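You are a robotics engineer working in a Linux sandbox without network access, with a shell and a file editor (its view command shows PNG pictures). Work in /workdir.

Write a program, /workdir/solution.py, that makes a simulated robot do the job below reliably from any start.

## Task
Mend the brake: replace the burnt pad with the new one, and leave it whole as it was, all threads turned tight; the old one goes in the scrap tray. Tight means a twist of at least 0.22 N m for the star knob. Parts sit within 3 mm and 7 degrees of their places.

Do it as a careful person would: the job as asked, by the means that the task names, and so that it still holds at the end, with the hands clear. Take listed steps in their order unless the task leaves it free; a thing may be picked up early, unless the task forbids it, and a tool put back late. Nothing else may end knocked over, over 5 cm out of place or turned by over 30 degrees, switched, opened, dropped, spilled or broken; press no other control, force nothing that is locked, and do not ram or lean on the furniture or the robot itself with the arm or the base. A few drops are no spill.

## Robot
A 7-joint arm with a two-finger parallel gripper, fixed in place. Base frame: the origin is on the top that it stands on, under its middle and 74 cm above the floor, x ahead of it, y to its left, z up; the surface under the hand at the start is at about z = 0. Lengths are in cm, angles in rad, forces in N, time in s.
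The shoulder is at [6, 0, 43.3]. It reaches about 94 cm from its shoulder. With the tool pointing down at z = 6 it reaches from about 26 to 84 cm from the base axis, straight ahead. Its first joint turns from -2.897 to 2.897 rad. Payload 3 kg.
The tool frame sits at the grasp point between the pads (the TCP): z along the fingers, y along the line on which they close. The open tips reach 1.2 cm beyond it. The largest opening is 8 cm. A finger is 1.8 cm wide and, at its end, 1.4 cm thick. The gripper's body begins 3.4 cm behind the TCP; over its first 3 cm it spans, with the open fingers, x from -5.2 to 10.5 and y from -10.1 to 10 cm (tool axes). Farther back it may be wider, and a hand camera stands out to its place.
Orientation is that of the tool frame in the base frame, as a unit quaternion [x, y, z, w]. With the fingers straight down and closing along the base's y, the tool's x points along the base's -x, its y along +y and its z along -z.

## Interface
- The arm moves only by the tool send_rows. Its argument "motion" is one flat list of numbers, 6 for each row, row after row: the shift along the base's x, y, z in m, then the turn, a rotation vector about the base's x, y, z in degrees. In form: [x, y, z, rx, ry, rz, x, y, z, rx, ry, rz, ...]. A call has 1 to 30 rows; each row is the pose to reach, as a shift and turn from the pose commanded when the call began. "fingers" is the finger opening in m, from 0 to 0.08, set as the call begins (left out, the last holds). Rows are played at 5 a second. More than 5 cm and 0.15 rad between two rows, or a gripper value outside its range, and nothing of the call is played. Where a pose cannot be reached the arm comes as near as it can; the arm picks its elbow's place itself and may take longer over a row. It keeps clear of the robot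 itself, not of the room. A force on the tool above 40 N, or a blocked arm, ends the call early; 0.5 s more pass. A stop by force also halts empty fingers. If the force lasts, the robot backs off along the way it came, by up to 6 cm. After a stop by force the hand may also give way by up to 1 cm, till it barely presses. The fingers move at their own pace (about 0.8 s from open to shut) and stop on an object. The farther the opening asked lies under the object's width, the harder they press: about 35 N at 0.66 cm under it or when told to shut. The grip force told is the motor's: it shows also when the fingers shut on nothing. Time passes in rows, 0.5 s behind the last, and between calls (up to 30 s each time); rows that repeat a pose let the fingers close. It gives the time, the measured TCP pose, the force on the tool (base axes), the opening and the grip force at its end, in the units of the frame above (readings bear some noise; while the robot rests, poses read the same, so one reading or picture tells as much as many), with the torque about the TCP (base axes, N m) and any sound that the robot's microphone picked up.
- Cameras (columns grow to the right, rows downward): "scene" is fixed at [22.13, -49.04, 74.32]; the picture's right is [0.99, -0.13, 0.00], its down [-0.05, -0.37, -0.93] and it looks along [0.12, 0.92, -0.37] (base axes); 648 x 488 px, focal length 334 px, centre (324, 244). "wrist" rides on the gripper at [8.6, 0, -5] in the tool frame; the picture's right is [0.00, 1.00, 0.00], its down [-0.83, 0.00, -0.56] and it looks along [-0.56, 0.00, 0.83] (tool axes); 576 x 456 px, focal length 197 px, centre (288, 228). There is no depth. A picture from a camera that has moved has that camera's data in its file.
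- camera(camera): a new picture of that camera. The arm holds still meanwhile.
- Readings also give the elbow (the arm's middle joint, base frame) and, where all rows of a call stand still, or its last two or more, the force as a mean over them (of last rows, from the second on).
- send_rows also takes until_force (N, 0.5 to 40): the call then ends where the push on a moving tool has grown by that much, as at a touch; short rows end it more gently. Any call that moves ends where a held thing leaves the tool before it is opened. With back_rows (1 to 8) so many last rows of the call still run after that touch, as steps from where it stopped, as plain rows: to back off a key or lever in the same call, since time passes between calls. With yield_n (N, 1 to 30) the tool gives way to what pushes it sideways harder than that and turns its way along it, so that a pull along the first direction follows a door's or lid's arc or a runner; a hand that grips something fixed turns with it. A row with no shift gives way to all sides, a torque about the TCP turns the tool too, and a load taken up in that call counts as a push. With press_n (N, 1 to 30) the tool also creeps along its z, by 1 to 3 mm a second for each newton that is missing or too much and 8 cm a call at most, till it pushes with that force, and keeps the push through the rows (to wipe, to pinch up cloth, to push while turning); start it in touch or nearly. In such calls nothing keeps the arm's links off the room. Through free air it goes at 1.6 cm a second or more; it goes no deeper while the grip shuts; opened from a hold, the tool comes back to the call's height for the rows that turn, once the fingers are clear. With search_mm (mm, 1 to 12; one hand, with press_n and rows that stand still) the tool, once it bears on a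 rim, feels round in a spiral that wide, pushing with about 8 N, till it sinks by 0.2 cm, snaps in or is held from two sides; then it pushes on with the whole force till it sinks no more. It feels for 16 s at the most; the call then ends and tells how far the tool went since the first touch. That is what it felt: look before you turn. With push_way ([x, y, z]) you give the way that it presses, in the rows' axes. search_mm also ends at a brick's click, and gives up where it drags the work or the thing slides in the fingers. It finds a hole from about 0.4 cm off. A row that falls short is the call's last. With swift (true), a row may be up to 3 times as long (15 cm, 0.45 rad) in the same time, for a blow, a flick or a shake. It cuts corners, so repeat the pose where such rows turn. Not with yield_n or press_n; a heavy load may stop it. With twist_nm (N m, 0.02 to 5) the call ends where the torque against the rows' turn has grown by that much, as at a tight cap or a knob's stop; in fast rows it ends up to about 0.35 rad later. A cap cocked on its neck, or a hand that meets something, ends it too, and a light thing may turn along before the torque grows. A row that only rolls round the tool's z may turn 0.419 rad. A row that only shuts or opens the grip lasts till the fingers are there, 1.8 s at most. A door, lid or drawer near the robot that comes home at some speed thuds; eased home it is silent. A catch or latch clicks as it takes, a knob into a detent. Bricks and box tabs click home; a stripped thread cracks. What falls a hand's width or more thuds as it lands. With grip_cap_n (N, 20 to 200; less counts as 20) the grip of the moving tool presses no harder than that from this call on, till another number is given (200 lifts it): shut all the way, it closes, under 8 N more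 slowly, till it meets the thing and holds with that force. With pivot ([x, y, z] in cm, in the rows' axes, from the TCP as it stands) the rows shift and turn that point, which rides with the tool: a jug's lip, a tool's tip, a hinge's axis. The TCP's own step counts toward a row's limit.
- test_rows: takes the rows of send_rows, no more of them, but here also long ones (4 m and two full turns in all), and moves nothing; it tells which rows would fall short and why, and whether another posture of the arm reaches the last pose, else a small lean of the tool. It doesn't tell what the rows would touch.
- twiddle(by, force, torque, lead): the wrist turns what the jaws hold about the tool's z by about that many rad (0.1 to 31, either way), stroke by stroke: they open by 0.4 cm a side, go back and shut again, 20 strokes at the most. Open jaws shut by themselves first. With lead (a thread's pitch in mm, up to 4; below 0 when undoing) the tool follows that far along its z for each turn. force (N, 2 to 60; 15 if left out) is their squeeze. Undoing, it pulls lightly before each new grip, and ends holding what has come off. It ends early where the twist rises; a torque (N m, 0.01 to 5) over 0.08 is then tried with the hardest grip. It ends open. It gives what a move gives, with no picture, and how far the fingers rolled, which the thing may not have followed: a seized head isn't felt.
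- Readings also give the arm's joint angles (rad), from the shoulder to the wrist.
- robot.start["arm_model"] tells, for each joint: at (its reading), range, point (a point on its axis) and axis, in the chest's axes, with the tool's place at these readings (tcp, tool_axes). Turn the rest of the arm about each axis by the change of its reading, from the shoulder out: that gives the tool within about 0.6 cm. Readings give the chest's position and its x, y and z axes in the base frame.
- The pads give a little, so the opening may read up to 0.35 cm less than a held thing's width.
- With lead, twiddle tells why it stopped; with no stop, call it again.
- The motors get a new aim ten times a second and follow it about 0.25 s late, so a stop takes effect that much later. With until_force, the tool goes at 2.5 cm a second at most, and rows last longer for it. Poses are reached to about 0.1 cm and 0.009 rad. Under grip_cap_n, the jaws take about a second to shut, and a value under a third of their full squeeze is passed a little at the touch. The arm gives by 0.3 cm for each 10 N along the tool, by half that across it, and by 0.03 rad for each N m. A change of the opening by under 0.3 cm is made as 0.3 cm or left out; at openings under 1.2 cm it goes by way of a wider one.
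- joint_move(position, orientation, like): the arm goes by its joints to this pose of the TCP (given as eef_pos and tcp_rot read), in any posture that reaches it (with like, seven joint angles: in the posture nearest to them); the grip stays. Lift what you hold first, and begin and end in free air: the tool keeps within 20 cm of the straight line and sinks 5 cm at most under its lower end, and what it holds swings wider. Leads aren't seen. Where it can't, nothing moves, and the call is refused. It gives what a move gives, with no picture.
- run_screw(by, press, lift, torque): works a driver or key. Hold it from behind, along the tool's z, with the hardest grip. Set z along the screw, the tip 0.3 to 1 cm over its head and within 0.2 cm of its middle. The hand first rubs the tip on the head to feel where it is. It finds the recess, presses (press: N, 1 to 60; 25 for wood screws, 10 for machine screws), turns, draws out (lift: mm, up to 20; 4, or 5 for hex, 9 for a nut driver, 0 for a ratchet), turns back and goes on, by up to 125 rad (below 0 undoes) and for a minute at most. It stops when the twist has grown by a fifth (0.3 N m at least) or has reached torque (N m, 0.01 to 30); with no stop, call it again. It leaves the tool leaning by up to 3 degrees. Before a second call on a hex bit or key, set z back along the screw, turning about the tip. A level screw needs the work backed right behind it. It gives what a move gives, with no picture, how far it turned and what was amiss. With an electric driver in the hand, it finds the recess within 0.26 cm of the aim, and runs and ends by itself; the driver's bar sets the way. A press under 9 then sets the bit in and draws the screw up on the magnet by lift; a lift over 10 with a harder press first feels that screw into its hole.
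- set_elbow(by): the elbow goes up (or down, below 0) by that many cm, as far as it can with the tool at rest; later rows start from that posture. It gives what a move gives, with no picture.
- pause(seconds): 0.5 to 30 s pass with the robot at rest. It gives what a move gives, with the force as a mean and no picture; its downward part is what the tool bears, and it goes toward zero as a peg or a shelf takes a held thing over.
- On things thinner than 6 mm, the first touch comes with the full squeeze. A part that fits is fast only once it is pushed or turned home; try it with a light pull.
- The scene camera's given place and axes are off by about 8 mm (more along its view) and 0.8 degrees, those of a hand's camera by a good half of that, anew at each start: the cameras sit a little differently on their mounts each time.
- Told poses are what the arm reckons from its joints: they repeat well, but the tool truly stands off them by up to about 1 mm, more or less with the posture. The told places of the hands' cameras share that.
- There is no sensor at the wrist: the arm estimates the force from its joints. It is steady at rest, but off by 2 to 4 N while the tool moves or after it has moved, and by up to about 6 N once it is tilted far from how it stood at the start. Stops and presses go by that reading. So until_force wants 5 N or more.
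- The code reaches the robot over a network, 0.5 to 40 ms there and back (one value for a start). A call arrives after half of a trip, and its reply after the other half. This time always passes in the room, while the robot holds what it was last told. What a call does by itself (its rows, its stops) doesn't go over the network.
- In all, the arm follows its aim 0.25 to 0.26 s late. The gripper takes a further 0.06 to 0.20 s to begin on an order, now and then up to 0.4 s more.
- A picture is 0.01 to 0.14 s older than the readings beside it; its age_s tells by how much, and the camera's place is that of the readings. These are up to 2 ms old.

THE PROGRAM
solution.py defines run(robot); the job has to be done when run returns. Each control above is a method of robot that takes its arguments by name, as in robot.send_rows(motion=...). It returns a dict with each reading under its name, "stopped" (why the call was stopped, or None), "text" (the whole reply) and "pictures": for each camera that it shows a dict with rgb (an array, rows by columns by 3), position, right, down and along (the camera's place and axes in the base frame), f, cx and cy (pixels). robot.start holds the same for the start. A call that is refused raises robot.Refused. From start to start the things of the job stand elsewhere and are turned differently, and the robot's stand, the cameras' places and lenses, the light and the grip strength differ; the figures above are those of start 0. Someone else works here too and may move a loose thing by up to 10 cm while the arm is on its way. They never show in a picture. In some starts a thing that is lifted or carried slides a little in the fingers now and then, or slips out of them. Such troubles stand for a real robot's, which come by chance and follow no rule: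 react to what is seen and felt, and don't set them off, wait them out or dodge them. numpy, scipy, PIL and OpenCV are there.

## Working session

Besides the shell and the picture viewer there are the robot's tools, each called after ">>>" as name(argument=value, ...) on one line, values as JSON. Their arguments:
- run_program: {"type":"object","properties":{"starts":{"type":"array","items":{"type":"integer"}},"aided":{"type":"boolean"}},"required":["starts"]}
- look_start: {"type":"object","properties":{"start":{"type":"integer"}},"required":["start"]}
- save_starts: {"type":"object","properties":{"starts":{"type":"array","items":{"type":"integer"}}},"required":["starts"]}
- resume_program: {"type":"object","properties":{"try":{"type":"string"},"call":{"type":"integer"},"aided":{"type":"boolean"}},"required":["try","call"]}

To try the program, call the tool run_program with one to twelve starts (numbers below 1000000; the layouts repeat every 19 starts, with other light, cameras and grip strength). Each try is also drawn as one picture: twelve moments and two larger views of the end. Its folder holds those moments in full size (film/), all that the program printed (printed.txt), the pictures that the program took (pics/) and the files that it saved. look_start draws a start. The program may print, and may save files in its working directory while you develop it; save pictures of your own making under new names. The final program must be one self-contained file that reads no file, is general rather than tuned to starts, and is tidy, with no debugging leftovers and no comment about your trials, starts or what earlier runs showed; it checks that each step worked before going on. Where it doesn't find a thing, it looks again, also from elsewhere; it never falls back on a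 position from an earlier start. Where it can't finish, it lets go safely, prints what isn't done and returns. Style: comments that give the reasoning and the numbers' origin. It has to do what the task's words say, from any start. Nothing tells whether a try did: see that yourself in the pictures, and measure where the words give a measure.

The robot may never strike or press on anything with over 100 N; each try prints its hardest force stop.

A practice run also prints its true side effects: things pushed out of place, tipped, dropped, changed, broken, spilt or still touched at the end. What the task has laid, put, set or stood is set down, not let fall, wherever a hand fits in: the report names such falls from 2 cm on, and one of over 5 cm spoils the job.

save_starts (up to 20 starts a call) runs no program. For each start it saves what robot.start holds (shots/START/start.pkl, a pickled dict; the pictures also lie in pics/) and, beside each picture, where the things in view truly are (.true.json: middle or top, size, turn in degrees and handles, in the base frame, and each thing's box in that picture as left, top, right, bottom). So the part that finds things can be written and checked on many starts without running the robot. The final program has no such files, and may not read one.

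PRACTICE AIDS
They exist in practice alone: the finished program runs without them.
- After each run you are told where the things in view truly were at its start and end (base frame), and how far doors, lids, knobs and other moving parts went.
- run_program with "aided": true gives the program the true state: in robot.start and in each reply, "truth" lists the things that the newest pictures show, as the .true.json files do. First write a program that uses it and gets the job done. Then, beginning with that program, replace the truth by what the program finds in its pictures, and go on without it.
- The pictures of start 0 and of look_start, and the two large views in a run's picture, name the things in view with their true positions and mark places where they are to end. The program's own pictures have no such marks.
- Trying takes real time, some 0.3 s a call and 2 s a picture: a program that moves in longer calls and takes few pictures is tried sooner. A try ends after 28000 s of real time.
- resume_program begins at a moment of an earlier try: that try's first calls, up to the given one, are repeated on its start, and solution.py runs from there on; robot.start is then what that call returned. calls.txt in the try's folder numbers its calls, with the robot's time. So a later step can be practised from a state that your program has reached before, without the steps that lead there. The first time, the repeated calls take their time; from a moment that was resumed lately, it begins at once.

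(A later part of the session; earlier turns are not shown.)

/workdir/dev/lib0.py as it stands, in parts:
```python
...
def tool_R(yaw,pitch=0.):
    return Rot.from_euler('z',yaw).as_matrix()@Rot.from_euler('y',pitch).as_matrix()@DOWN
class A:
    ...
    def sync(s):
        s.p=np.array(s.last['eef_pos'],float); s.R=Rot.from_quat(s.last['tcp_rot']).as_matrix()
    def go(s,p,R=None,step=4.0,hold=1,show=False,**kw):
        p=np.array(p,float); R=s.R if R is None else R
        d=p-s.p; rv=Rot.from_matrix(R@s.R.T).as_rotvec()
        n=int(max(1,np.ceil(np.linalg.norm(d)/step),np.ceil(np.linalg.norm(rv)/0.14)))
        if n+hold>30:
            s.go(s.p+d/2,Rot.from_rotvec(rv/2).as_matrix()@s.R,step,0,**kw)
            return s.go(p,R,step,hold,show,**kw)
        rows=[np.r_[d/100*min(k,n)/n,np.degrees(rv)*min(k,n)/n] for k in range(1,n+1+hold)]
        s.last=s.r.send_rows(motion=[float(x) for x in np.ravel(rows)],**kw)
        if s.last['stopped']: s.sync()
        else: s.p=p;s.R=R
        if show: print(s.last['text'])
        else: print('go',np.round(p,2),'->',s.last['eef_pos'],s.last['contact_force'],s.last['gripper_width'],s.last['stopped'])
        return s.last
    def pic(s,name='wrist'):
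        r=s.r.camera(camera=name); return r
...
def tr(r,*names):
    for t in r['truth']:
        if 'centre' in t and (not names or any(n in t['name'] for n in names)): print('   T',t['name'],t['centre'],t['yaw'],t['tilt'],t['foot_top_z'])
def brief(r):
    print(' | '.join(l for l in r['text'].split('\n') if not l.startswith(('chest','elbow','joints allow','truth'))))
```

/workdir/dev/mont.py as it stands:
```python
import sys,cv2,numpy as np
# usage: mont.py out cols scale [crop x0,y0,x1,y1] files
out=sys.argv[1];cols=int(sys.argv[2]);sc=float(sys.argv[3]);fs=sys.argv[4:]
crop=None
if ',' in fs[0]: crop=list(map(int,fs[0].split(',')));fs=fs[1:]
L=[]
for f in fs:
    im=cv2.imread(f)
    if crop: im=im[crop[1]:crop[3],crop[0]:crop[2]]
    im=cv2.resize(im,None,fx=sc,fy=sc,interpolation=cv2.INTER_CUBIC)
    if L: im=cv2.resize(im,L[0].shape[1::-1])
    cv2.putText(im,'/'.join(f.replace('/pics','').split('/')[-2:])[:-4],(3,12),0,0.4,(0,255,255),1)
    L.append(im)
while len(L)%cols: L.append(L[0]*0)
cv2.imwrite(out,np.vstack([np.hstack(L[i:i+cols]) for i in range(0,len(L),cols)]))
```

View /tmp/a.png

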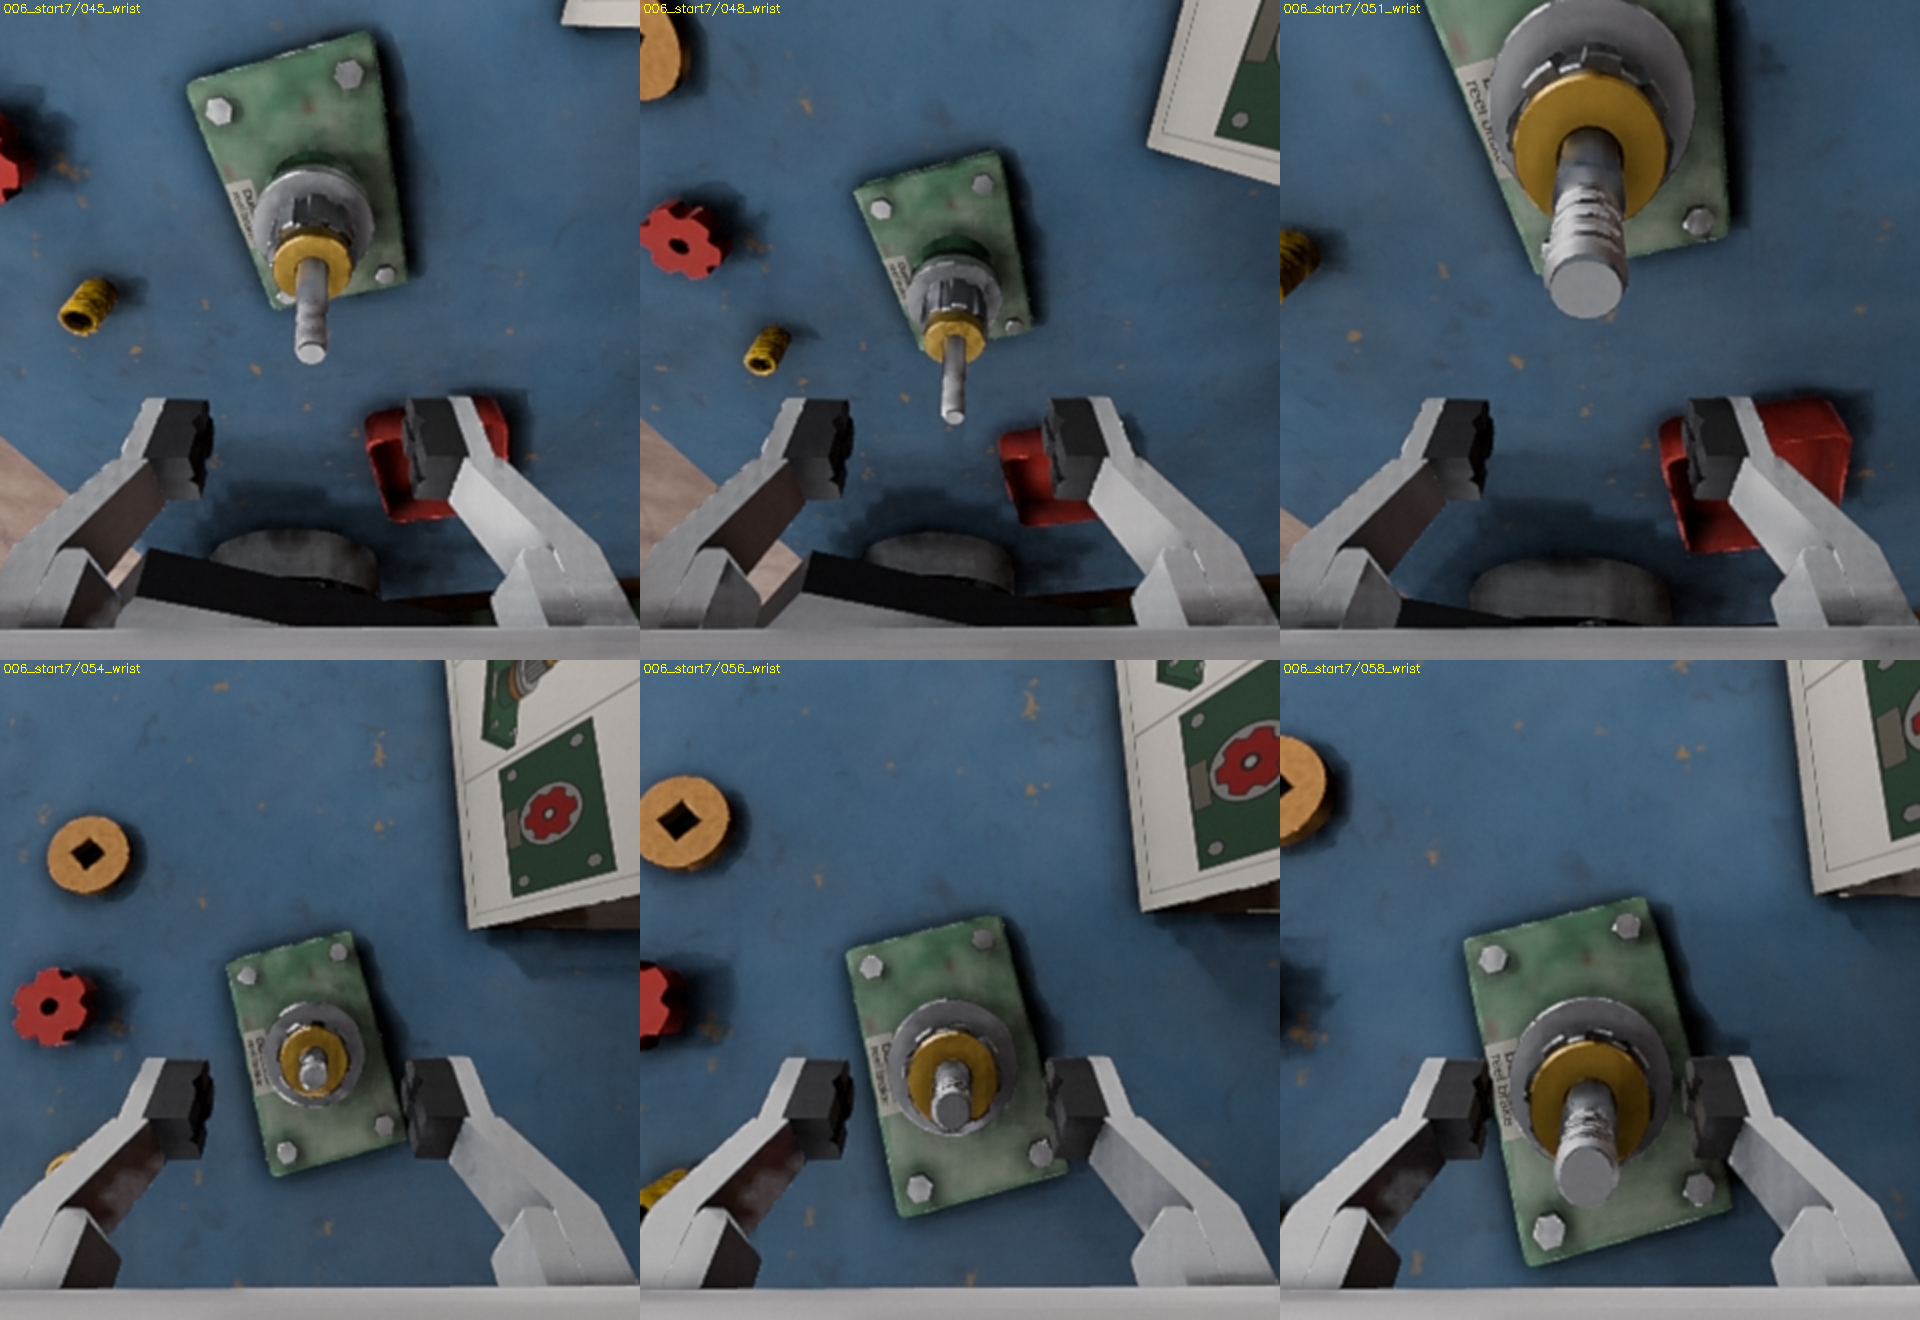

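```bash
cd /workdir; cat > dev/kin.py <<'E'
import numpy as np
from scipy.spatial.transform import Rotation as Rot
class Kin:
    def __init__(s,start):
        m=start['arm_model']; s.at=np.array(m['at']); s.rng=np.array(m['range'])
        C=np.array(start['chest axes']).T; c=np.array(start['chest position'])
        s.pt=np.array(m['point'])@C.T+c; s.ax=np.array(m['axis'])@C.T; s.ax/=np.linalg.norm(s.ax,axis=1)[:,None]
        s.tcp=C@np.array(m['tcp'])+c; s.R=Rot.from_matrix(C@np.array(m['tool_axes']).T).as_matrix()
    def fk(s,q):
        R=np.eye(3);t=np.zeros(3);P=[];Ax=[]
        Rs=Rot.from_rotvec(s.ax*(q-s.at)[:,None]).as_matrix()
        for i in range(7):
            P.append(R@s.pt[i]+t);Ax.append(R@s.ax[i])
            t=t+R@(s.pt[i]-Rs[i]@s.pt[i]);R=R@Rs[i]
        return R@s.tcp+t,R@s.R,np.array(P),np.array(Ax)
    def ik(s,p,R,q,it=60):
        q=np.array(q,float);mid=s.rng.mean(1);half=np.diff(s.rng)[:,0]/2
        for k in range(it):
            t,Rt,P,Ax=s.fk(q)
            e=np.r_[(p-t)/30,Rot.from_matrix(R@Rt.T).as_rotvec()]
            J=np.r_[np.cross(Ax,t-P).T/30,Ax.T]
            Ji=J.T@np.linalg.inv(J@J.T+1e-3*np.eye(6))
            g=-((q-mid)/half)**5*0.3; g[2]-=0.1*q[2]
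            d=Ji@e+(np.eye(7)-Ji@J)@g*(k<it-6)
            q=np.clip(q+d*min(1,0.4/np.abs(d).max()),s.rng[:,0],s.rng[:,1])
        return q,np.linalg.norm(e),np.min(np.minimum(q-s.rng[:,0],s.rng[:,1]-q))
E
cat > /tmp/k.py <<'E'
import sys;sys.path.insert(0,'dev')
from kin import *; from lib0 import *
import pickle
st=pickle.load(open('shots/7/start.pkl','rb'));K=Kin(st)
print(K.fk(np.array([-0.478, 0.466, 0.888, 2.503, -2.855, 0.461, -0.642]))[0])
for r in (30,38,44,50,56,64,72,76):
  for z in (3,15):
    s=''
    for rel in range(-120,241,20):
        p=np.array([6+r,0,z]);R=tool_R(np.radians(rel),np.radians(48))
        q0=np.array([0,.3,0,2.2,0,.7,np.clip(-np.radians(rel),-3.5,2)])
        q,_,_=K.ik(p,tool_R(np.radians(rel)),q0,20)
        for th in (16,32): q,_,_=K.ik(p,tool_R(np.radians(rel),np.radians(th)),q,10)
        q,e,m=K.ik(p,R,q,30)
        s+= f'{m:5.2f}' if e<2e-3 else '   --'
    print(r,f'{z:2d}',s)
print('     ',''.join(f'{x:5d}' for x in range(-120,241,20)))
for r in (44,52):
  for rel in (-90,-60,0,45,60,90,120,150):
        p=np.array([6+r,0,3]);R=tool_R(np.radians(rel),np.radians(48))
        q0=np.array([0,.3,0,2.2,0,.7,np.clip(-np.radians(rel),-3.5,2)])
        q,_,_=K.ik(p,tool_R(np.radians(rel)),q0,20)
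        for th in (16,32): q,_,_=K.ik(p,tool_R(np.radians(rel),np.radians(th)),q,10)
        q,e,m=K.ik(p,R,q,30); print(r,rel,q.round(2),K.fk(q)[2][[3,4]].round(0).tolist())
E
python3 /tmp/k.py
```

```text
[46.2342231  24.4444024  18.01210394]
30  3  0.26 0.35 0.46 0.57 0.66 0.72 0.74 0.72 0.66 0.57 0.47 0.40 0.31   --   --   --   --   --   --
30 15  0.17 0.25 0.35 0.44 0.53 0.58 0.60 0.58 0.53 0.44 0.34 0.22 0.09   --   --   --   --   -- 0.30
38  3  0.41 0.57 0.70 0.81 0.90 0.89 0.88 0.89 0.89 0.81 0.67 0.52 0.42   --   --   --   --   -- 0.33
38 15  0.37 0.46 0.57 0.68 0.79 0.86 0.89 0.86 0.79 0.68 0.56 0.45 0.24 0.02   --   --   --   --   --
44  3  0.73 0.79 0.88 0.86 0.82 0.80 0.78 0.80 0.82 0.84 0.79 0.56 0.41 0.02   --   --   --   -- 0.21
44 15  0.53 0.62 0.74 0.88 1.00 1.09 1.07 1.09 1.00 0.88 0.74 0.61 0.51 0.10   --   --   --   --   --
50  3  0.89 0.87 0.83 0.77 0.72 0.67 0.66 0.67 0.71 0.76 0.78 0.64 0.40 0.10   --   --   --   --   --
50 15  0.69 0.80 0.94 1.07 1.00 0.95 0.93 0.95 1.00 1.07 0.93 0.79 0.69 0.19   --   --   --   --   --
56  3  0.84 0.80 0.74 0.66 0.57 0.49 0.46 0.49 0.57 0.65 0.72 0.69 0.42 0.21   --   --   --   --   --
56 15  0.87 0.99 1.03 0.94 0.85 0.77 0.74 0.77 0.84 0.94 1.03 0.98 0.86 0.28   --   --   -- 0.07   --
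64  3  0.73 0.66 0.56 0.40   --   --   --   --   -- 0.40 0.55 0.63 0.54 0.31   --   --   -- 0.23   --
64 15  1.03 0.95 0.84 0.70 0.52   --   --   -- 0.52 0.70 0.84 0.94 0.98 0.41 0.06   --   -- 0.43   --
72  3  0.56 0.45 0.11   --   --   --   --   --   --   -- 0.11 0.44 0.52 0.31 0.18   -- 0.06   --   --
72 15  0.85 0.75 0.56   --   --   --   --   --   --   -- 0.56 0.74 0.83 0.66 0.23 0.06 0.12 0.15   --
76  3  0.44 0.25   --   --   --   --   --   --   --   --   -- 0.25 0.43 0.38 0.28 0.11 0.23   --   --
76 15  0.75 0.61   --   --   --   --   --   --   --   --   -- 0.60 0.73 0.71 0.32 0.16 0.28 0.03   --
       -120 -100  -80  -60  -40  -20    0   20   40   60   80  100  120  140  160  180  200  220  240
44 -90 [-0.62  0.84  0.36  2.2   0.92  0.67  0.36] [[31.0, -14.0, 59.0], [47.0, -10.0, 23.0]]
44 -60 [-0.42  0.87  0.21  2.02  0.52  0.96  0.36] [[34.0, -10.0, 57.0], [52.0, -10.0, 23.0]]
44 0 [ 0.    0.94 -0.    1.78  0.    1.25 -0.  ] [[36.0, 0.0, 55.0], [59.0, 0.0, 23.0]]
44 45 [ 0.36  0.9  -0.19  1.93 -0.32  1.07 -0.33] [[34.0, 9.0, 57.0], [55.0, 9.0, 23.0]]
44 60 [ 0.52  0.89 -0.3   2.03 -0.42  0.92 -0.42] [[33.0, 12.0, 57.0], [52.0, 10.0, 23.0]]
44 90 [ 1.06  1.04 -0.69  2.27 -0.28  0.45 -0.78] [[25.0, 24.0, 54.0], [44.0, 11.0, 22.0]]
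44 120 [ 1.36  1.32 -0.7   2.42  0.63 -0.09 -1.72] [[18.0, 30.0, 45.0], [34.0, 10.0, 16.0]]
44 150 [ 1.18  1.37 -0.66  2.53  0.28 -0.58 -1.79] [[23.0, 28.0, 43.0], [31.0, 1.0, 16.0]]
52 -90 [-0.39  0.9   0.19  1.95  0.97  0.83  0.46] [[34.0, -10.0, 57.0], [54.0, -10.0, 23.0]]
52 -60 [-0.3   0.99  0.12  1.71  0.55  1.12  0.43] [[36.0, -8.0, 54.0], [60.0, -11.0, 23.0]]
52 0 [ 0.    1.13 -0.    1.38  0.    1.47 -0.  ] [[38.0, 0.0, 49.0], [67.0, 0.0, 23.0]]
52 45 [ 0.26  1.04 -0.12  1.59 -0.37  1.25 -0.37] [[37.0, 7.0, 52.0], [63.0, 9.0, 23.0]]
52 60 [ 0.36  1.   -0.19  1.72 -0.48  1.1  -0.47] [[35.0, 10.0, 54.0], [60.0, 11.0, 23.0]]
52 90 [ 0.69  0.98 -0.48  1.98 -0.64  0.66 -0.63] [[32.0, 16.0, 55.0], [53.0, 11.0, 22.0]]
52 120 [ 1.2   1.33 -0.82  2.24  0.12 -0.01 -1.4 ] [[23.0, 28.0, 45.0], [43.0, 8.0, 18.0]]
52 150 [ 0.98  1.31 -0.65  2.31  0.32 -0.58 -2.05] [[28.0, 24.0, 45.0], [38.0, 2.0, 14.0]]
```

>>> save_starts(starts=[19,20,21,22,23,24,25,26,27,28,29,30,31,32,33,34,35,36,37])

```text
shots/19: start.pkl, pics/000_scene.true.json, pics/000_wrist.true.json
shots/20: start.pkl, pics/000_scene.true.json, pics/000_wrist.true.json
shots/21: start.pkl, pics/000_scene.true.json, pics/000_wrist.true.json
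shots/22: start.pkl, pics/000_scene.true.json, pics/000_wrist.true.json
shots/23: start.pkl, pics/000_scene.true.json, pics/000_wrist.true.json
shots/24: start.pkl, pics/000_scene.true.json, pics/000_wrist.true.json
shots/25: start.pkl, pics/000_scene.true.json, pics/000_wrist.true.json
shots/26: start.pkl, pics/000_scene.true.json, pics/000_wrist.true.json
shots/27: start.pkl, pics/000_scene.true.json, pics/000_wrist.true.json
shots/28: start.pkl, pics/000_scene.true.json, pics/000_wrist.true.json
shots/29: start.pkl, pics/000_scene.true.json, pics/000_wrist.true.json
shots/30: start.pkl, pics/000_scene.true.json, pics/000_wrist.true.json
shots/31: start.pkl, pics/000_scene.true.json, pics/000_wrist.true.json
shots/32: start.pkl, pics/000_scene.true.json, pics/000_wrist.true.json
shots/33: start.pkl, pics/000_scene.true.json, pics/000_wrist.true.json
shots/34: start.pkl, pics/000_scene.true.json, pics/000_wrist.true.json
shots/35: start.pkl, pics/000_scene.true.json, pics/000_wrist.true.json
shots/36: start.pkl, pics/000_scene.true.json, pics/000_wrist.true.json
shots/37: start.pkl, pics/000_scene.true.json, pics/000_wrist.true.json
```

```bash
cd /workdir; tail -3 runs/006_start7/calls.txt; cat > dev/e5.py <<'E'
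TH=np.radians(48)
def run(robot):
    a=A.__new__(A); a.r=robot
    a.last=robot.pause(seconds=0.5); a.sync()
    b=np.array([46.3,24.4])
    a.go([*b,22])
    yaw=np.radians(91);u=np.array([np.cos(yaw),np.sin(yaw)])
    R=tool_R(yaw,TH)
    a.last=robot.joint_move(position=[*b,24],orientation=list(Rot.from_matrix(R).as_quat()),like=[0.9,0.5,-0.2,2.1,-0.5,0.9,-0.4]); brief(a.last); a.sync()
    def T(xy,z): return np.r_[np.array(xy)+0.29*u,z+1.472]
    def take(name,z,w,dest,zs):
        a.go(T(b,15),R,fingers=w); a.pic()
        a.go(T(b,z),step=1.0,until_force=8); brief(a.last); a.pic()
        a.go(a.p,fingers=0.0,grip_cap_n=25,hold=7); tr(a.pic(),name)
        a.go(T(b,z+1.5),step=.5,until_force=8); tr(a.pic(),name)
        a.go(T(b,14),step=1,until_force=8); tr(a.pic(),name)
        a.go(T(dest,14)); a.go(T(dest,zs+1)); tr(a.pic(),name)
        a.go(T(dest,zs-.5),step=.3,until_force=5); tr(a.pic(),name)
        a.go(a.p,fingers=w,hold=3);a.pic(); a.go(T(dest,15)); tr(a.pic(),name)
    take('ring',7.45,0.055,(58,38),0.15)
    take('hub',5.0,0.065,(40,52),1.1)
    take('burnt',3.1,0.08,(28,44),0.1)
    a.go(T(b,15));a.pic();a.go(T(b,8));a.pic();a.go(T(b,15))
    a.go([*b,16],tool_R(yaw));a.pic()
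    a.go([*(b-6*u),16]);a.go([*(b-6*u),9]);a.pic();a.go([*(b-6*u),20])
E
cat dev/lib0.py dev/e5.py > solution.py
```

```text
49 240.2 s send_rows
50 240.3 s camera
51 240.3 s camera
```

>>> resume_program(try="006_start7", call=51, aided=true)

```text
start 7: the program crashed; ended at 1292 s after 1038 calls; force stops 2, the hardest at 41 N; side effects: none; picture: runs/008_start7/film.png
truly, at the start (base frame, cm): new pad middle [49.6, 45.4, 0.5], turned 165.0 degrees; brake hub middle [46.3, 24.4, 5.6], turned -135.0 degrees; brass thrust ring middle [46.3, 24.4, 7.7], turned -135.0 degrees; yellow spring middle [46.3, 24.4, 9.8], turned -135.0 degrees; star knob middle [46.3, 24.4, 12.6], turned -135.0 degrees; burnt pad middle [46.3, 24.4, 3.4], turned -135.0 degrees; scrap tray top [30.4, 2.1, 0.3], turned 45.0 degrees; scrap tray middle [30.4, 2.1, 1.5], turned -135.0 degrees
truly, at the end (base frame, cm): new pad middle [49.6, 45.4, 0.5], turned 165.0 degrees; brake hub middle [39.9, 51.8, 1.7], turned -135.0 degrees; brass thrust ring middle [58.0, 38.1, 0.5], turned -135.0 degrees; yellow spring middle [33.1, 33.0, 1.6], turned -134.0 degrees; star knob middle [40.0, 40.1, 1.3], turned 130.0 degrees; burnt pad middle [46.3, 24.4, 3.5], turned -135.0 degrees; scrap tray top [30.4, 2.1, 0.3], turned 45.0 degrees; scrap tray middle [30.4, 2.1, 1.5], turned -135.0 degrees; leaflet middle [81.8, 21.8, 13.3], turned -148.0 degrees
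^^^^^^^^^^^^^^^
  File "solution.py", line 23, in go
    else: print('go',np.round(p,2),'->',s.last['eef_pos'],s.last['contact_force'],s.last['gripper_width'],s.last['stopped'])
          ~~~~~^^^^^^^^^^^^^^^^^^^^^^^^^^^^^^^^^^^^^^^^^^^^^^^^^^^^^^^^^^^^^^^^^^^^^^^^^^^^^^^^^^^^^^^^^^^^^^^^^^^^^^^^^^^^^
    return array2string(a, max_line_width, precision, suppress_small, ' ', "")
    return _array2string(a, options, separator, prefix)
    return f(self, *args, **kwargs)
    format_function = _get_format_function(data, **options)
    return formatdict['float']()
           ~~~~~~~~~~~~~~~~~~~^^
    'float': lambda: FloatingFormat(
                     ~~~~~~~~~~~~~~^
        data, precision, floatmode, suppress, sign, legacy=legacy),
        ^^^^^^^^^^^^^^^^^^^^^^^^^^^^^^^^^^^^^^^^^^^^^^^^^^^^^^^^^^
    self.fillFormat(data)
    ~~~~~~~~~~~~~~~^^^^^^
    max_val = np.max(abs_non_zero)
    return _wrapreduction(a, np.maximum, 'max', axis, None, out,
                          keepdims=keepdims, initial=initial, where=where)
RecursionError: maximum recursion depth exceeded
```

```bash
cd /workdir; head -75 runs/008_start7/printed.txt | cut -c1-260; ls runs/008_start7/pics | tail -3; ls runs
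```

```text
go [46.3 24.4 22. ] -> [46.17, 24.44, 21.99] [0.2, -2.1, 0.0] 5.02 None
time: 247.8 | eef_pos: [46.32, 24.41, 24.01] | tcp_rot: [0.651, -0.64, 0.291, 0.286] | contact_force: [0.4, -0.8, -0.6] | wrist_torque: [-0.01, 0.0, -0.17] | gripper_width: 5.02 | gripper_force: 0.0 | joint angles: [1.122, 0.431, -0.375, 2.096, -0.468, 1.281, 
go [46.29 24.69 16.47] -> [46.26, 24.66, 16.43] [0.8, -0.3, 0.4] 5.51 None
go [46.29 24.69  8.92] -> [46.27, 24.69, 8.92] [1.2, -0.6, 1.8] 5.51 None
time: 252.8 | eef_pos: [46.27, 24.69, 8.92] | tcp_rot: [0.651, -0.642, 0.29, 0.284] | contact_force: [1.2, -0.6, 1.8] | wrist_torque: [0.13, 0.04, 0.03] | gripper_width: 5.51 | gripper_force: 0.1 | joint angles: [1.068, 0.784, -0.321, 1.997, -0.412, 1.042, -0.
go [46.29 24.69  8.92] -> [46.27, 24.68, 8.91] [1.6, -0.5, 1.8] 3.12 None
   T brass thrust ring [46.3, 24.4, 7.8] -135.0 0 [7.3, 8.2]
   T yellow spring [33.1, 33.0, 1.6] -134.0 0 [0.0, 3.2]
go [46.29 24.69 10.42] -> [46.27, 24.68, 10.37] [1.8, -0.3, -1.6] 3.12 None
   T brass thrust ring [46.3, 24.4, 9.2] -135.0 0 [8.8, 9.7]
   T yellow spring [33.1, 33.0, 1.6] -134.0 0 [0.0, 3.2]
go [46.29 24.69 15.47] -> [46.24, 24.69, 15.46] [1.7, -0.3, -1.1] 3.12 None
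   T brass thrust ring [46.3, 24.4, 14.3] -135.0 0 [13.9, 14.8]
   T yellow spring [33.1, 33.0, 1.6] -134.0 0 [0.0, 3.2]
go [57.99 38.29 15.47] -> [57.97, 38.29, 15.42] [-0.4, -1.0, -0.7] 3.12 None
go [57.99 38.29  2.62] -> [57.97, 38.27, 2.58] [1.3, -1.0, -0.4] 3.12 None
   T brass thrust ring [58.0, 38.0, 1.5] -135.0 0 [1.0, 1.9]
   T yellow spring [33.1, 33.0, 1.6] -134.0 0 [0.0, 3.2]
go [57.99 38.29  1.12] -> [57.99, 38.36, 1.59] [0.8, -0.4, 0.9] 3.12 stopped in row 6: the force on the tool changed by as much as was asked; the commanded pose now lies on the row's line, as far along as the tool got
   T brass thrust ring [58.0, 38.1, 0.5] -135.0 0 [0.0, 0.9]
   T yellow spring [33.1, 33.0, 1.6] -134.0 0 [0.0, 3.2]
go [57.99 38.36  1.59] -> [57.99, 38.36, 1.59] [0.8, -0.4, 0.9] 5.51 None
go [57.99 38.29 16.47] -> [58.0, 38.23, 16.52] [1.4, -0.3, -0.9] 5.51 None
   T brass thrust ring [58.0, 38.1, 0.5] -135.0 0 [0.0, 0.9]
   T yellow spring [33.1, 33.0, 1.6] -134.0 0 [0.0, 3.2]
go [46.29 24.69 16.47] -> [46.26, 24.66, 16.45] [2.0, 0.0, 1.0] 6.5 None
go [46.29 24.69  6.47] -> [46.3, 24.67, 6.49] [1.9, -0.6, 1.4] 6.5 None
time: 275.1 | eef_pos: [46.3, 24.67, 6.49] | tcp_rot: [0.653, -0.639, 0.29, 0.285] | contact_force: [1.9, -0.6, 1.4] | wrist_torque: [0.08, 0.19, 0.03] | gripper_width: 6.5 | gripper_force: 0.0 | joint angles: [1.002, 0.834, -0.257, 1.958, -0.456, 1.033, -0.45
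go [46.29 24.69  6.47] -> [46.3, 24.68, 6.5] [1.9, -0.6, 1.2] 3.76 None
   T brake hub [46.3, 24.4, 5.6] -135.0 0 [3.9, 7.3]
go [46.29 24.69  7.97] -> [46.29, 24.67, 7.87] [2.3, 0.4, -4.3] 3.76 None
   T brake hub [46.3, 24.4, 7.0] -135.0 0 [5.3, 8.7]
go [46.29 24.69 15.47] -> [46.31, 24.65, 15.48] [1.7, -0.3, -4.0] 3.76 None
   T brake hub [46.3, 24.3, 14.6] -135.0 0 [12.9, 16.3]
go [39.99 52.29 15.47] -> [39.96, 52.27, 15.38] [1.3, -0.5, -3.0] 3.76 None
go [39.99 52.29  3.57] -> [39.96, 52.27, 3.58] [1.0, -0.5, -2.5] 3.76 None
   T brake hub [40.0, 52.0, 2.7] -135.0 0 [1.0, 4.4]
go [39.99 52.29  2.07] -> [39.85, 52.16, 2.99] [1.7, -1.2, -2.1] 3.76 None
   T brake hub [39.8, 51.8, 2.1] -135.0 0 [0.4, 3.8]
go [39.99 52.29  2.07] -> [39.86, 52.15, 2.99] [0.7, -1.1, 0.5] 6.46 None
go [39.99 52.29 16.47] -> [39.84, 52.08, 17.46] [1.4, -0.3, -0.8] 6.46 None
   T brake hub [39.9, 51.8, 1.7] -135.0 0 [0.0, 3.4]
go [46.29 24.69 16.47] -> [46.15, 24.5, 17.42] [0.8, 0.1, 0.1] 7.94 None
go [46.29 24.69  4.57] -> [46.15, 24.49, 5.53] [1.8, 0.4, 1.6] 7.94 None
time: 300.1 | eef_pos: [46.15, 24.49, 5.53] | tcp_rot: [0.653, -0.639, 0.29, 0.285] | contact_force: [1.8, 0.4, 1.6] | wrist_torque: [0.22, 0.02, -0.1] | gripper_width: 7.94 | gripper_force: 0.0 | joint angles: [1.213, 0.915, -0.457, 1.969, -0.243, 0.963, -0.5
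go [46.29 24.69  4.57] -> [46.3, 24.48, 5.5] [5.3, 0.5, 1.8] 1.18 None
   T burnt pad [46.3, 24.4, 3.5] -135.0 0 [3.0, 3.9]
go [46.29 24.69  6.07] -> [46.3, 24.48, 5.5] [5.7, 1.0, 1.8] 1.18 stopped in row 2: the force on the tool changed by as much as was asked; the commanded pose now lies on the row's line, as far along as the tool got
   T burnt pad [46.3, 24.4, 3.5] -135.0 0 [3.0, 3.9]
go [46.29 24.69 15.47] -> [46.3, 24.48, 5.5] [5.5, 0.0, 1.8] 1.18 stopped in row 1: the force on the tool changed by as much as was asked; the commanded pose now lies on the row's line, as far along as the tool got
   T burnt pad [46.3, 24.4, 3.5] -135.0 0 [3.0, 3.9]
go [27.99 44.29 15.47] -> [46.31, 24.48, 5.5] [2.3, 0.5, 1.8] 1.18 stopped in row 2: the force on the tool passed its limit at 40 N (the readings are from after the stop); the commanded pose is now the measured one
go [27.99 44.29  2.57] -> [46.31, 24.49, 5.5] [2.4, -0.5, 1.2] 1.18 stopped in row 2: the force on the tool passed its limit at 41 N (the readings are from after the stop); the commanded pose is now the measured one
   T burnt pad [46.3, 24.4, 3.5] -135.0 0 [3.0, 3.9]
go [41.73 29.44  4.39] -> [46.31, 24.49, 5.5] [1.9, 0.3, 1.3] 1.18 stopped in row 2: the force on the tool changed by as much as was asked; the commanded pose now lies on the row's line, as far along as the tool got
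go [41.73 29.44  4.39] -> [46.31, 24.49, 5.5] [1.9, 0.2, 1.1] 1.18 stopped in row 2: the force on the tool changed by as much as was asked; the commanded pose now lies on the row's line, as far along as the tool got
go [41.73 29.44  4.39] -> [46.31, 24.49, 5.5] [2.0, 0.3, 1.4] 1.18 stopped in row 3: the force on the tool changed by as much as was asked; the commanded pose now lies on the row's line, as far along as the tool got
go [41.73 29.44  4.39] -> [46.31, 24.49, 5.5] [1.9, 0.4, 1.3] 1.18 stopped in row 2: the force on the tool changed by as much as was asked; the commanded pose now lies on the row's line, as far along as the tool got
go [41.73 29.44  4.39] -> [46.31, 24.49, 5.5] [1.9, 0.5, 1.1] 1.18 stopped in row 2: the force on the tool changed by as much as was asked; the commanded pose now lies on the row's line, as far along as the tool got
go [41.73 29.44  4.39] -> [46.31, 24.49, 5.5] [1.8, 0.3, 1.0] 1.18 stopped in row 2: the force on the tool changed by as much as was asked; the commanded pose now lies on the row's line, as far along as the tool got
go [41.73 29.44  4.39] -> [46.31, 24.49, 5.5] [2.1, 0.0, 1.1] 1.18 stopped in row 2: the force on the tool changed by as much as was asked; the commanded pose now lies on the row's line, as far along as the tool got
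go [41.73 29.44  4.39] -> [46.31, 24.49, 5.5] [1.9, 0.0, 0.9] 1.18 stopped in row 3: the force on the tool changed by as much as was asked; the commanded pose now lies on the row's line, as far along as the tool got
go [41.73 29.44  4.39] -> [46.31, 24.49, 5.5] [1.8, 0.8, 1.1] 1.18 stopped in row 2: the force on the tool changed by as much as was asked; the commanded pose now lies on the row's line, as far along as the tool got
go [41.73 29.44  4.39] -> [46.31, 24.49, 5.5] [1.8, 0.8, 1.1] 1.18 stopped in row 2: the force on the tool changed by as much as was asked; the commanded pose now lies on the row's line, as far along as the tool got
go [41.73 29.44  4.39] -> [46.31, 24.49, 5.5] [1.9, 0.9, 1.1] 1.18 stopped in row 2: the force on the tool changed by as much as was asked; the commanded pose now lies on the row's line, as far along as the tool got
go [41.73 29.44  4.39] -> [46.31, 24.49, 5.5] [1.9, 0.6, 1.3] 1.18 stopped in row 2: the force on the tool changed by as much as was asked; the commanded pose now lies on the row's line, as far along as the tool got
go [41.73 29.44  4.39] -> [46.31, 24.49, 5.5] [1.8, 0.4, 1.1] 1.18 stopped in row 2: the force on the tool changed by as much as was asked; the commanded pose now lies on the row's line, as far along as the tool got
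go [41.73 29.44  4.39] -> [46.31, 24.49, 5.5] [2.1, 0.5, 1.1] 1.18 stopped in row 2: the force on the tool changed by as much as was asked; the commanded pose now lies on the row's line, as far along as the tool got
go [41.73 29.44  4.39] -> [46.31, 24.49, 5.5] [2.0, 0.6, 1.1] 1.18 stopped in row 2: the force on the tool changed by as much as was asked; the commanded pose now lies on the row's line, as far along as the tool got
go [41.73 29.44  4.39] -> [46.31, 24.49, 5.5] [2.0, 0.6, 1.3] 1.18 stopped in row 2: the force on the tool changed by as much as was asked; the commanded pose now lies on the row's line, as far along as the tool got
go [41.73 29.44  4.39] -> [46.31, 24.49, 5.5] [1.7, 0.3, 1.2] 1.18 stopped in row 2: the force on the tool changed by as much as was asked; the commanded pose now lies on the row's line, as far along as the tool got
go [41.73 29.44  4.39] -> [46.31, 24.49, 5.5] [1.6, 0.3, 1.0] 1.18 stopped in row 2: the force on the tool changed by as much as was asked; the commanded pose now lies on the row's line, as far along as the tool got
go [41.73 29.44  4.39] -> [46.31, 24.49, 5.5] [2.0, 0.6, 1.1] 1.18 stopped in row 2: the force on the tool changed by as much as was asked; the commanded pose now lies on the row's line, as far along as the tool got
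go [41.73 29.44  4.39] -> [46.31, 24.49, 5.5] [1.7, 0.5, 1.3] 1.18 stopped in row 2: the force on the tool changed by as much as was asked; the commanded pose now lies on the row's line, as far along as the tool got
go [41.73 29.44  4.39] -> [46.31, 24.49, 5.5] [-0.9, -1.1, 2.4] 1.18 stopped in row 2: the force on the tool changed by as much as was asked; the commanded pose now lies on the row's line, as far along as the tool got
116_wrist.png
119_wrist.json
119_wrist.png
002_start1
003_start7
004_start7
005_start7
006_start7
008_start7
```

```bash
cd /workdir; grep -n " 300\.\| 29[0-9]\." runs/008_start7/calls.txt | head -12; python3 - <<'E'
s=open('dev/lib0.py').read()
s=s.replace("""        if n+hold>30:
            s.go(s.p+d/2,Rot.from_rotvec(rv/2).as_matrix()@s.R,step,0,**kw)
""","""        if n+hold>30:
            s.go(s.p+d/2,Rot.from_rotvec(rv/2).as_matrix()@s.R,step,0,**kw)
            if s.last['stopped']: return s.last
""")
s=s.replace("""        if s.last['stopped']: s.sync()
""","""        if s.last['stopped']: s.sync()
        elif np.linalg.norm(np.array(s.last['eef_pos'])-p)>0.3: s.sync(); brief(s.last)
""")
s=s.replace("s.last['gripper_width'],s.last['stopped'])","s.last['gripper_width'],(s.last['stopped'] or '')[:50])")
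open('dev/lib0.py','w').write(s)
E
cat > dev/e6.py <<'E'
TH=np.radians(48)
def run(robot):
    a=A.__new__(A); a.r=robot
    a.last=robot.pause(seconds=0.5); a.sync()
    b=np.array([46.3,24.4])
    yaw=np.radians(91);u=np.array([np.cos(yaw),np.sin(yaw)])
    R=tool_R(yaw,TH)
    def T(xy,z): return np.r_[np.array(xy)+0.29*u,z+1.472]
    name='burnt';z=3.1;w=0.08;dest=(26,42);zs=.1
    a.go(T(b,z),R,step=1.0,until_force=8); brief(a.last); a.pic()
    a.go(a.p,fingers=0.0,grip_cap_n=25,hold=7); tr(a.pic(),name)
    assert a.last['gripper_width']>5
    a.go(T(b,z+1.5),step=.5,until_force=8); tr(a.pic(),name)
    a.go(T(b,14),step=1,until_force=8); tr(a.pic(),name)
    assert a.p[2]>15
    a.go(T(dest,14)); a.go(T(dest,zs+1)); tr(a.pic(),name)
    a.go(T(dest,zs-.5),step=.3,until_force=5); tr(a.pic(),name)
    a.go(a.p,fingers=w,hold=3);a.pic(); a.go(T(dest,15)); tr(a.pic(),name)
    a.go(T(b,15));a.pic();a.go(T(b,8));a.pic();a.go(T(b,15))
    a.go([*b,16],tool_R(yaw));a.pic()
    a.go([*(b-6*u),16]);a.go([*(b-6*u),9]);a.pic();a.go([*(b-6*u),20])
    a.go([*b,20])
    a.go([*b,15],fingers=0,hold=5)
    a.go([*b,12],step=.2,until_force=5); a.pic()
    a.go([*b,20],fingers=0.08)
E
cat dev/lib0.py dev/e6.py > solution.py
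```

```text
89:89 290.4 s send_rows
90:90 290.4 s camera
91:91 292.1 s send_rows
92:92 292.1 s camera
93:93 294.5 s send_rows
94:94 294.5 s camera
95:95 300.1 s send_rows
96:96 300.1 s camera
```

>>> resume_program(try="008_start7", call=94, aided=true)

```text
start 7: the program ran to its end; ended at 339 s after 34 calls; force stops 0; side effects: none; picture: runs/009_start7/film.png
truly, at the start (base frame, cm): new pad middle [49.6, 45.4, 0.5], turned 165.0 degrees; brake hub middle [46.3, 24.4, 5.6], turned -135.0 degrees; brass thrust ring middle [46.3, 24.4, 7.7], turned -135.0 degrees; yellow spring middle [46.3, 24.4, 9.8], turned -135.0 degrees; star knob middle [46.3, 24.4, 12.6], turned -135.0 degrees; burnt pad middle [46.3, 24.4, 3.4], turned -135.0 degrees; scrap tray top [30.4, 2.1, 0.3], turned 45.0 degrees; scrap tray middle [30.4, 2.1, 1.5], turned -135.0 degrees
truly, at the end (base frame, cm): new pad middle [49.6, 45.4, 0.5], turned 165.0 degrees; brake hub middle [39.8, 51.8, 1.7], turned -135.0 degrees; brass thrust ring middle [58.0, 38.1, 0.5], turned -135.0 degrees; yellow spring middle [33.1, 33.0, 1.6], turned -134.0 degrees; star knob middle [40.0, 40.1, 1.3], turned 130.0 degrees; burnt pad middle [26.0, 42.0, 0.5], turned -135.0 degrees; scrap tray top [30.4, 2.1, 0.3], turned 45.0 degrees; scrap tray middle [30.4, 2.1, 1.5], turned -135.0 degrees; leaflet middle [81.8, 21.8, 13.3], turned -148.0 degrees
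go [46.29 24.69  4.57] -> [46.28, 24.67, 4.54] [2.0, -1.4, 1.6] 7.94 
time: 304.6 | eef_pos: [46.28, 24.67, 4.54] | tcp_rot: [0.651, -0.642, 0.29, 0.283] | contact_force: [2.0, -1.4, 1.6] | wrist_torque: [0.16, 0.14, -0.09] | gripper_width: 7.94 | gripper_force: 0.1 | joint angles: [1.159, 0.925, -0.405, 1.943, -0.284, 0.967, -0.543]
go [46.29 24.69  4.57] -> [46.28, 24.68, 4.55] [1.9, -1.2, 1.5] 5.7 
   T burnt pad [46.3, 24.4, 3.5] -135.0 0 [3.0, 3.9]
go [46.29 24.69  6.07] -> [46.28, 24.66, 6.02] [1.1, -0.2, -0.3] 5.7 
   T burnt pad [46.3, 24.3, 4.9] -135.0 0 [4.5, 5.4]
go [46.29 24.69 15.47] -> [46.31, 24.72, 15.48] [1.3, 0.0, -0.9] 5.7 
   T burnt pad [46.3, 24.4, 14.4] -135.0 0 [13.9, 14.8]
go [25.99 42.29 15.47] -> [25.96, 42.31, 15.46] [1.9, -0.3, 0.8] 5.7 
go [25.99 42.29  2.57] -> [25.97, 42.3, 2.51] [2.0, -0.5, 1.0] 5.7 
   T burnt pad [26.0, 42.0, 1.4] -135.0 0 [1.0, 1.9]
go [25.99 42.29  1.07] -> [26.03, 42.36, 1.55] [1.4, -0.2, 2.7] 5.7 stopped in row 5: the force on the tool changed by
   T burnt pad [26.0, 42.0, 0.5] -135.0 0 [0.0, 0.9]
go [26.03 42.36  1.55] -> [26.03, 42.36, 1.54] [1.5, -0.3, 2.0] 8.02 
go [25.99 42.29 16.47] -> [25.96, 42.18, 16.49] [1.2, -0.7, -0.1] 8.02 
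   T burnt pad [26.0, 42.0, 0.5] -135.0 0 [0.0, 0.9]
go [46.29 24.69 16.47] -> [46.31, 24.57, 16.45] [1.3, 1.2, 1.0] 8.02 
go [46.29 24.69  9.47] -> [46.29, 24.61, 9.47] [0.5, -0.2, 0.2] 8.02 
go [46.29 24.69 16.47] -> [46.29, 24.56, 16.43] [2.3, 0.0, 0.1] 8.02 
go [46.3 24.4 16. ] -> [46.3, 24.36, 15.99] [-0.6, -0.5, 0.3] 8.02 
go [46.4 18.4 16. ] -> [46.34, 18.32, 16.05] [-0.3, -0.7, -0.8] 8.02 
go [46.4 18.4  9. ] -> [46.38, 18.3, 9.0] [-0.4, -0.7, 1.1] 8.02 
go [46.4 18.4 20. ] -> [46.35, 18.3, 19.97] [0.5, -0.6, -0.6] 8.02 
go [46.3 24.4 20. ] -> [46.29, 24.35, 19.94] [0.1, -1.1, -0.3] 8.02 
go [46.3 24.4 15. ] -> [46.3, 24.33, 14.98] [1.4, -0.9, 1.7] 0.95 
go [46.3 24.4 12. ] -> [46.32, 24.36, 13.89] [0.1, -1.6, 1.7] 0.0 stopped in row 8: the force on the tool changed by
go [46.3 24.4 20. ] -> [46.23, 24.35, 19.99] [0.7, -0.6, 0.5] 8.02
```

```bash
cd /workdir; F=($(ls runs/009_start7/pics/*wrist.png)); echo ${#F[@]}; n=${#F[@]}; python3 dev/mont.py /tmp/a.png 3 1.9 120,120,456,410 ${F[$((n-12))]} ${F[$((n-9))]} ${F[$((n-7))]} ${F[$((n-4))]} ${F[$((n-3))]} ${F[$((n-2))]}
```

```text
14
```

View /tmp/a.png

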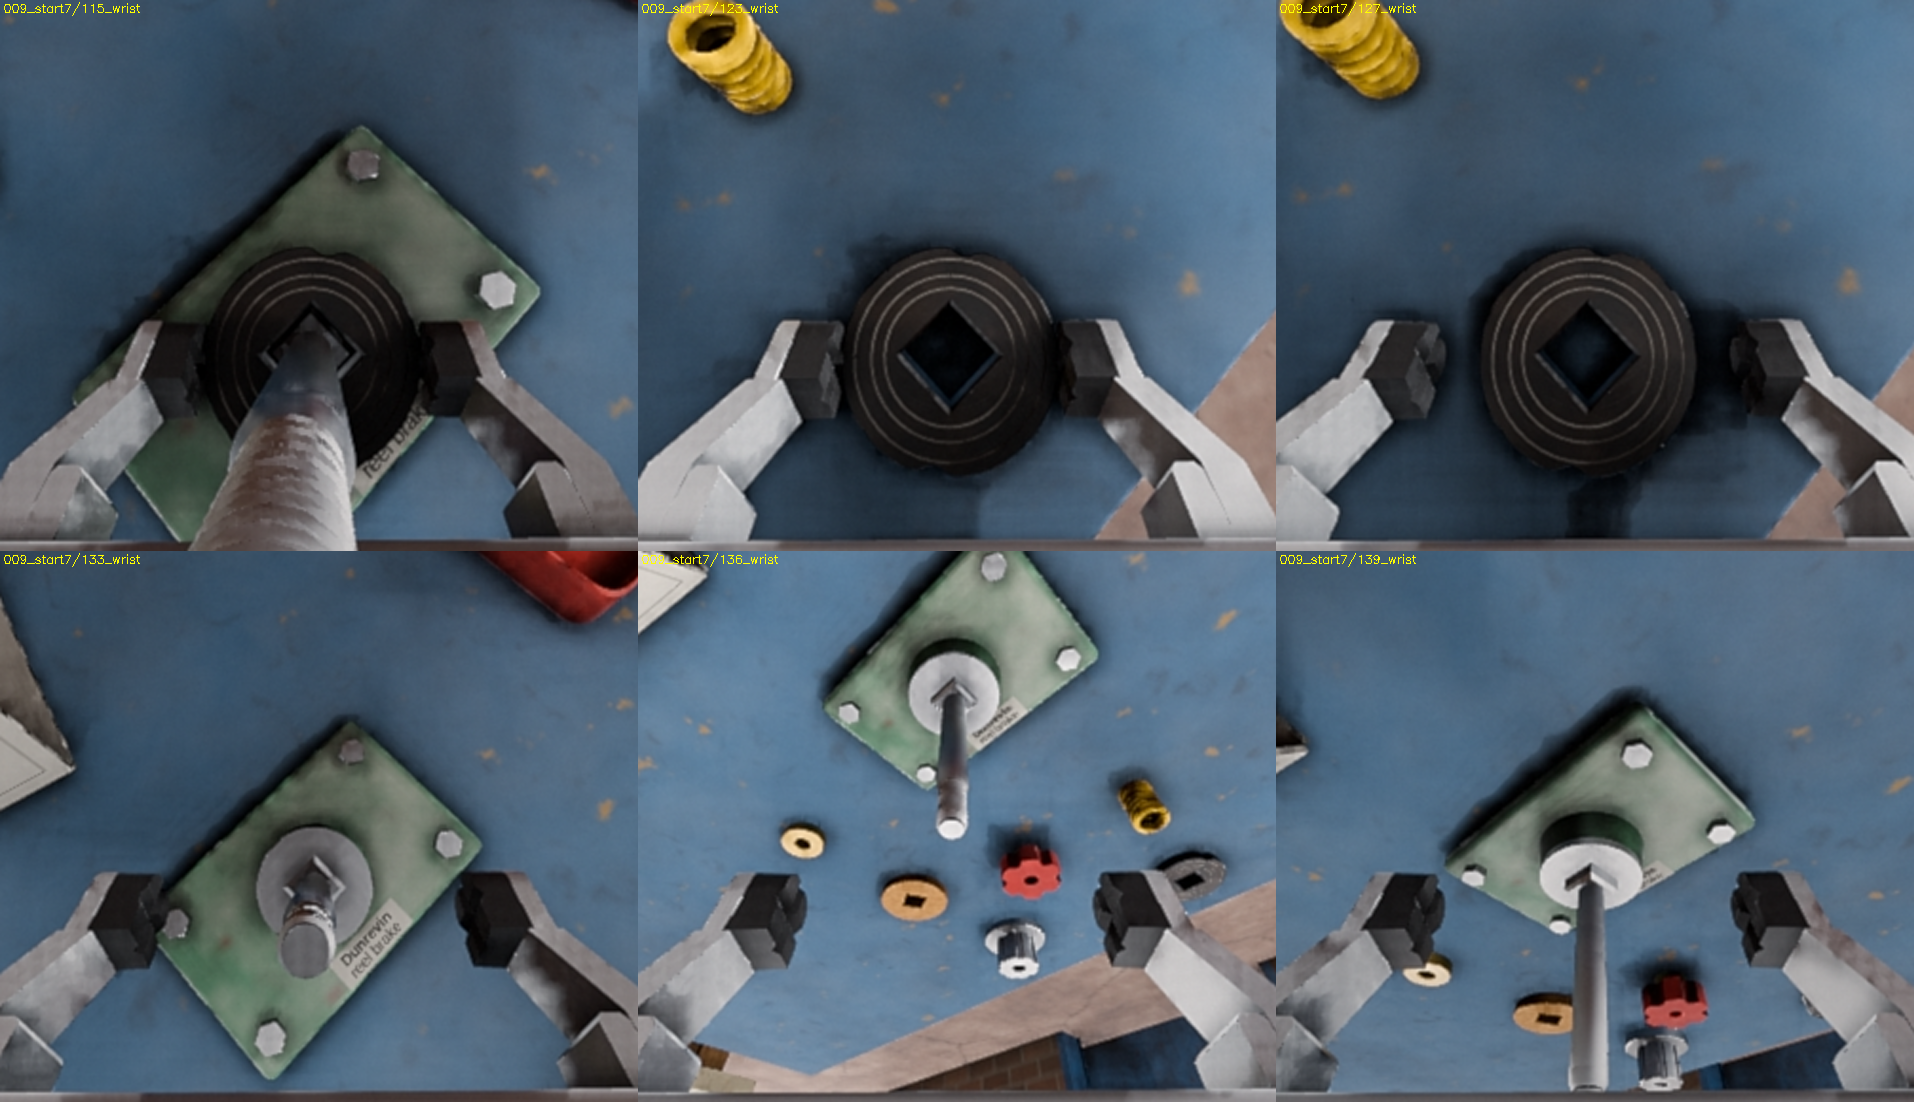

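```bash
cd /workdir; tail -1 runs/009_start7/calls.txt; cat > dev/e7.py <<'E'
TH=np.radians(48)
def run(robot):
    a=A.__new__(A); a.r=robot
    a.last=robot.pause(seconds=0.5); a.sync()
    b=np.array([46.3,24.4])
    def U(y): return np.array([np.cos(np.radians(y)),np.sin(np.radians(y))])
    def T(xy,z,y): return np.r_[np.array(xy)+0.29*U(y),z+1.472]
    def RR(y): return tool_R(np.radians(y),TH)
    def put(name,src,y0,zg,w,zseat):
        a.go(T(src,15,y0),RR(y0),fingers=w); a.pic()
        a.go(T(src,5,y0)); a.pic()
        a.go(T(src,zg,y0),step=1,until_force=8); a.pic()
        a.go(a.p,fingers=0.0,grip_cap_n=25,hold=7); tr(a.pic(),name)
        assert a.last['gripper_width']>2
        a.go(T(src,14+zg,y0)); a.go(T(b,14+zg,91),RR(91)); tr(a.pic(),name)
        a.go(T(b,11+zg,91),step=.4,until_force=6); tr(a.pic(),name)
        assert not a.last['stopped']
        a.go(T(b,zseat+1.5+zg,91),step=.5,until_force=6); tr(a.pic(),name)
        a.go(T(b,zseat-.4+zg,91),step=.25,until_force=6); tr(a.pic(),name)
        a.go(a.p,fingers=w,hold=3);a.pic(); a.go(T(b,15,91)); tr(a.pic(),name)
    put('new pad',(49.6,45.4),121,.1,.08,3.0)
    put('hub',(39.8,51.8),132,1.1,.07,3.9)
    put('thrust',(58.0,38.1),110,.1,.06,7.3)
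    a.go([33.1,33,16],tool_R(np.radians(76)),fingers=.05); a.pic()
    a.go([33.1,33,2.4]);a.pic();a.go(a.p,fingers=0,hold=7);a.pic()
    a.go([33.1,33,16.5]);a.go([*b,16.5]);tr(a.pic(),'spring')
    a.go([*b,10],step=.4,until_force=6);tr(a.pic(),'spring')
    a.go(a.p,fingers=.05,hold=3);a.go([*b,18]);tr(a.pic(),'spring')
    a.go([40,40.1,18],tool_R(np.radians(70)),fingers=.07);a.pic()
    a.go([40,40.1,2.0]);a.pic();a.go(a.p,fingers=0,hold=7);a.pic()
    a.go([40,40.1,16.5]);a.go([*b,16.5]);tr(a.pic(),'knob')
    a.go([*b,13],step=.2,until_force=6);tr(a.pic(),'knob')
E
cat dev/lib0.py dev/e7.py > solution.py
```

```text
128 339.2 s send_rows
```

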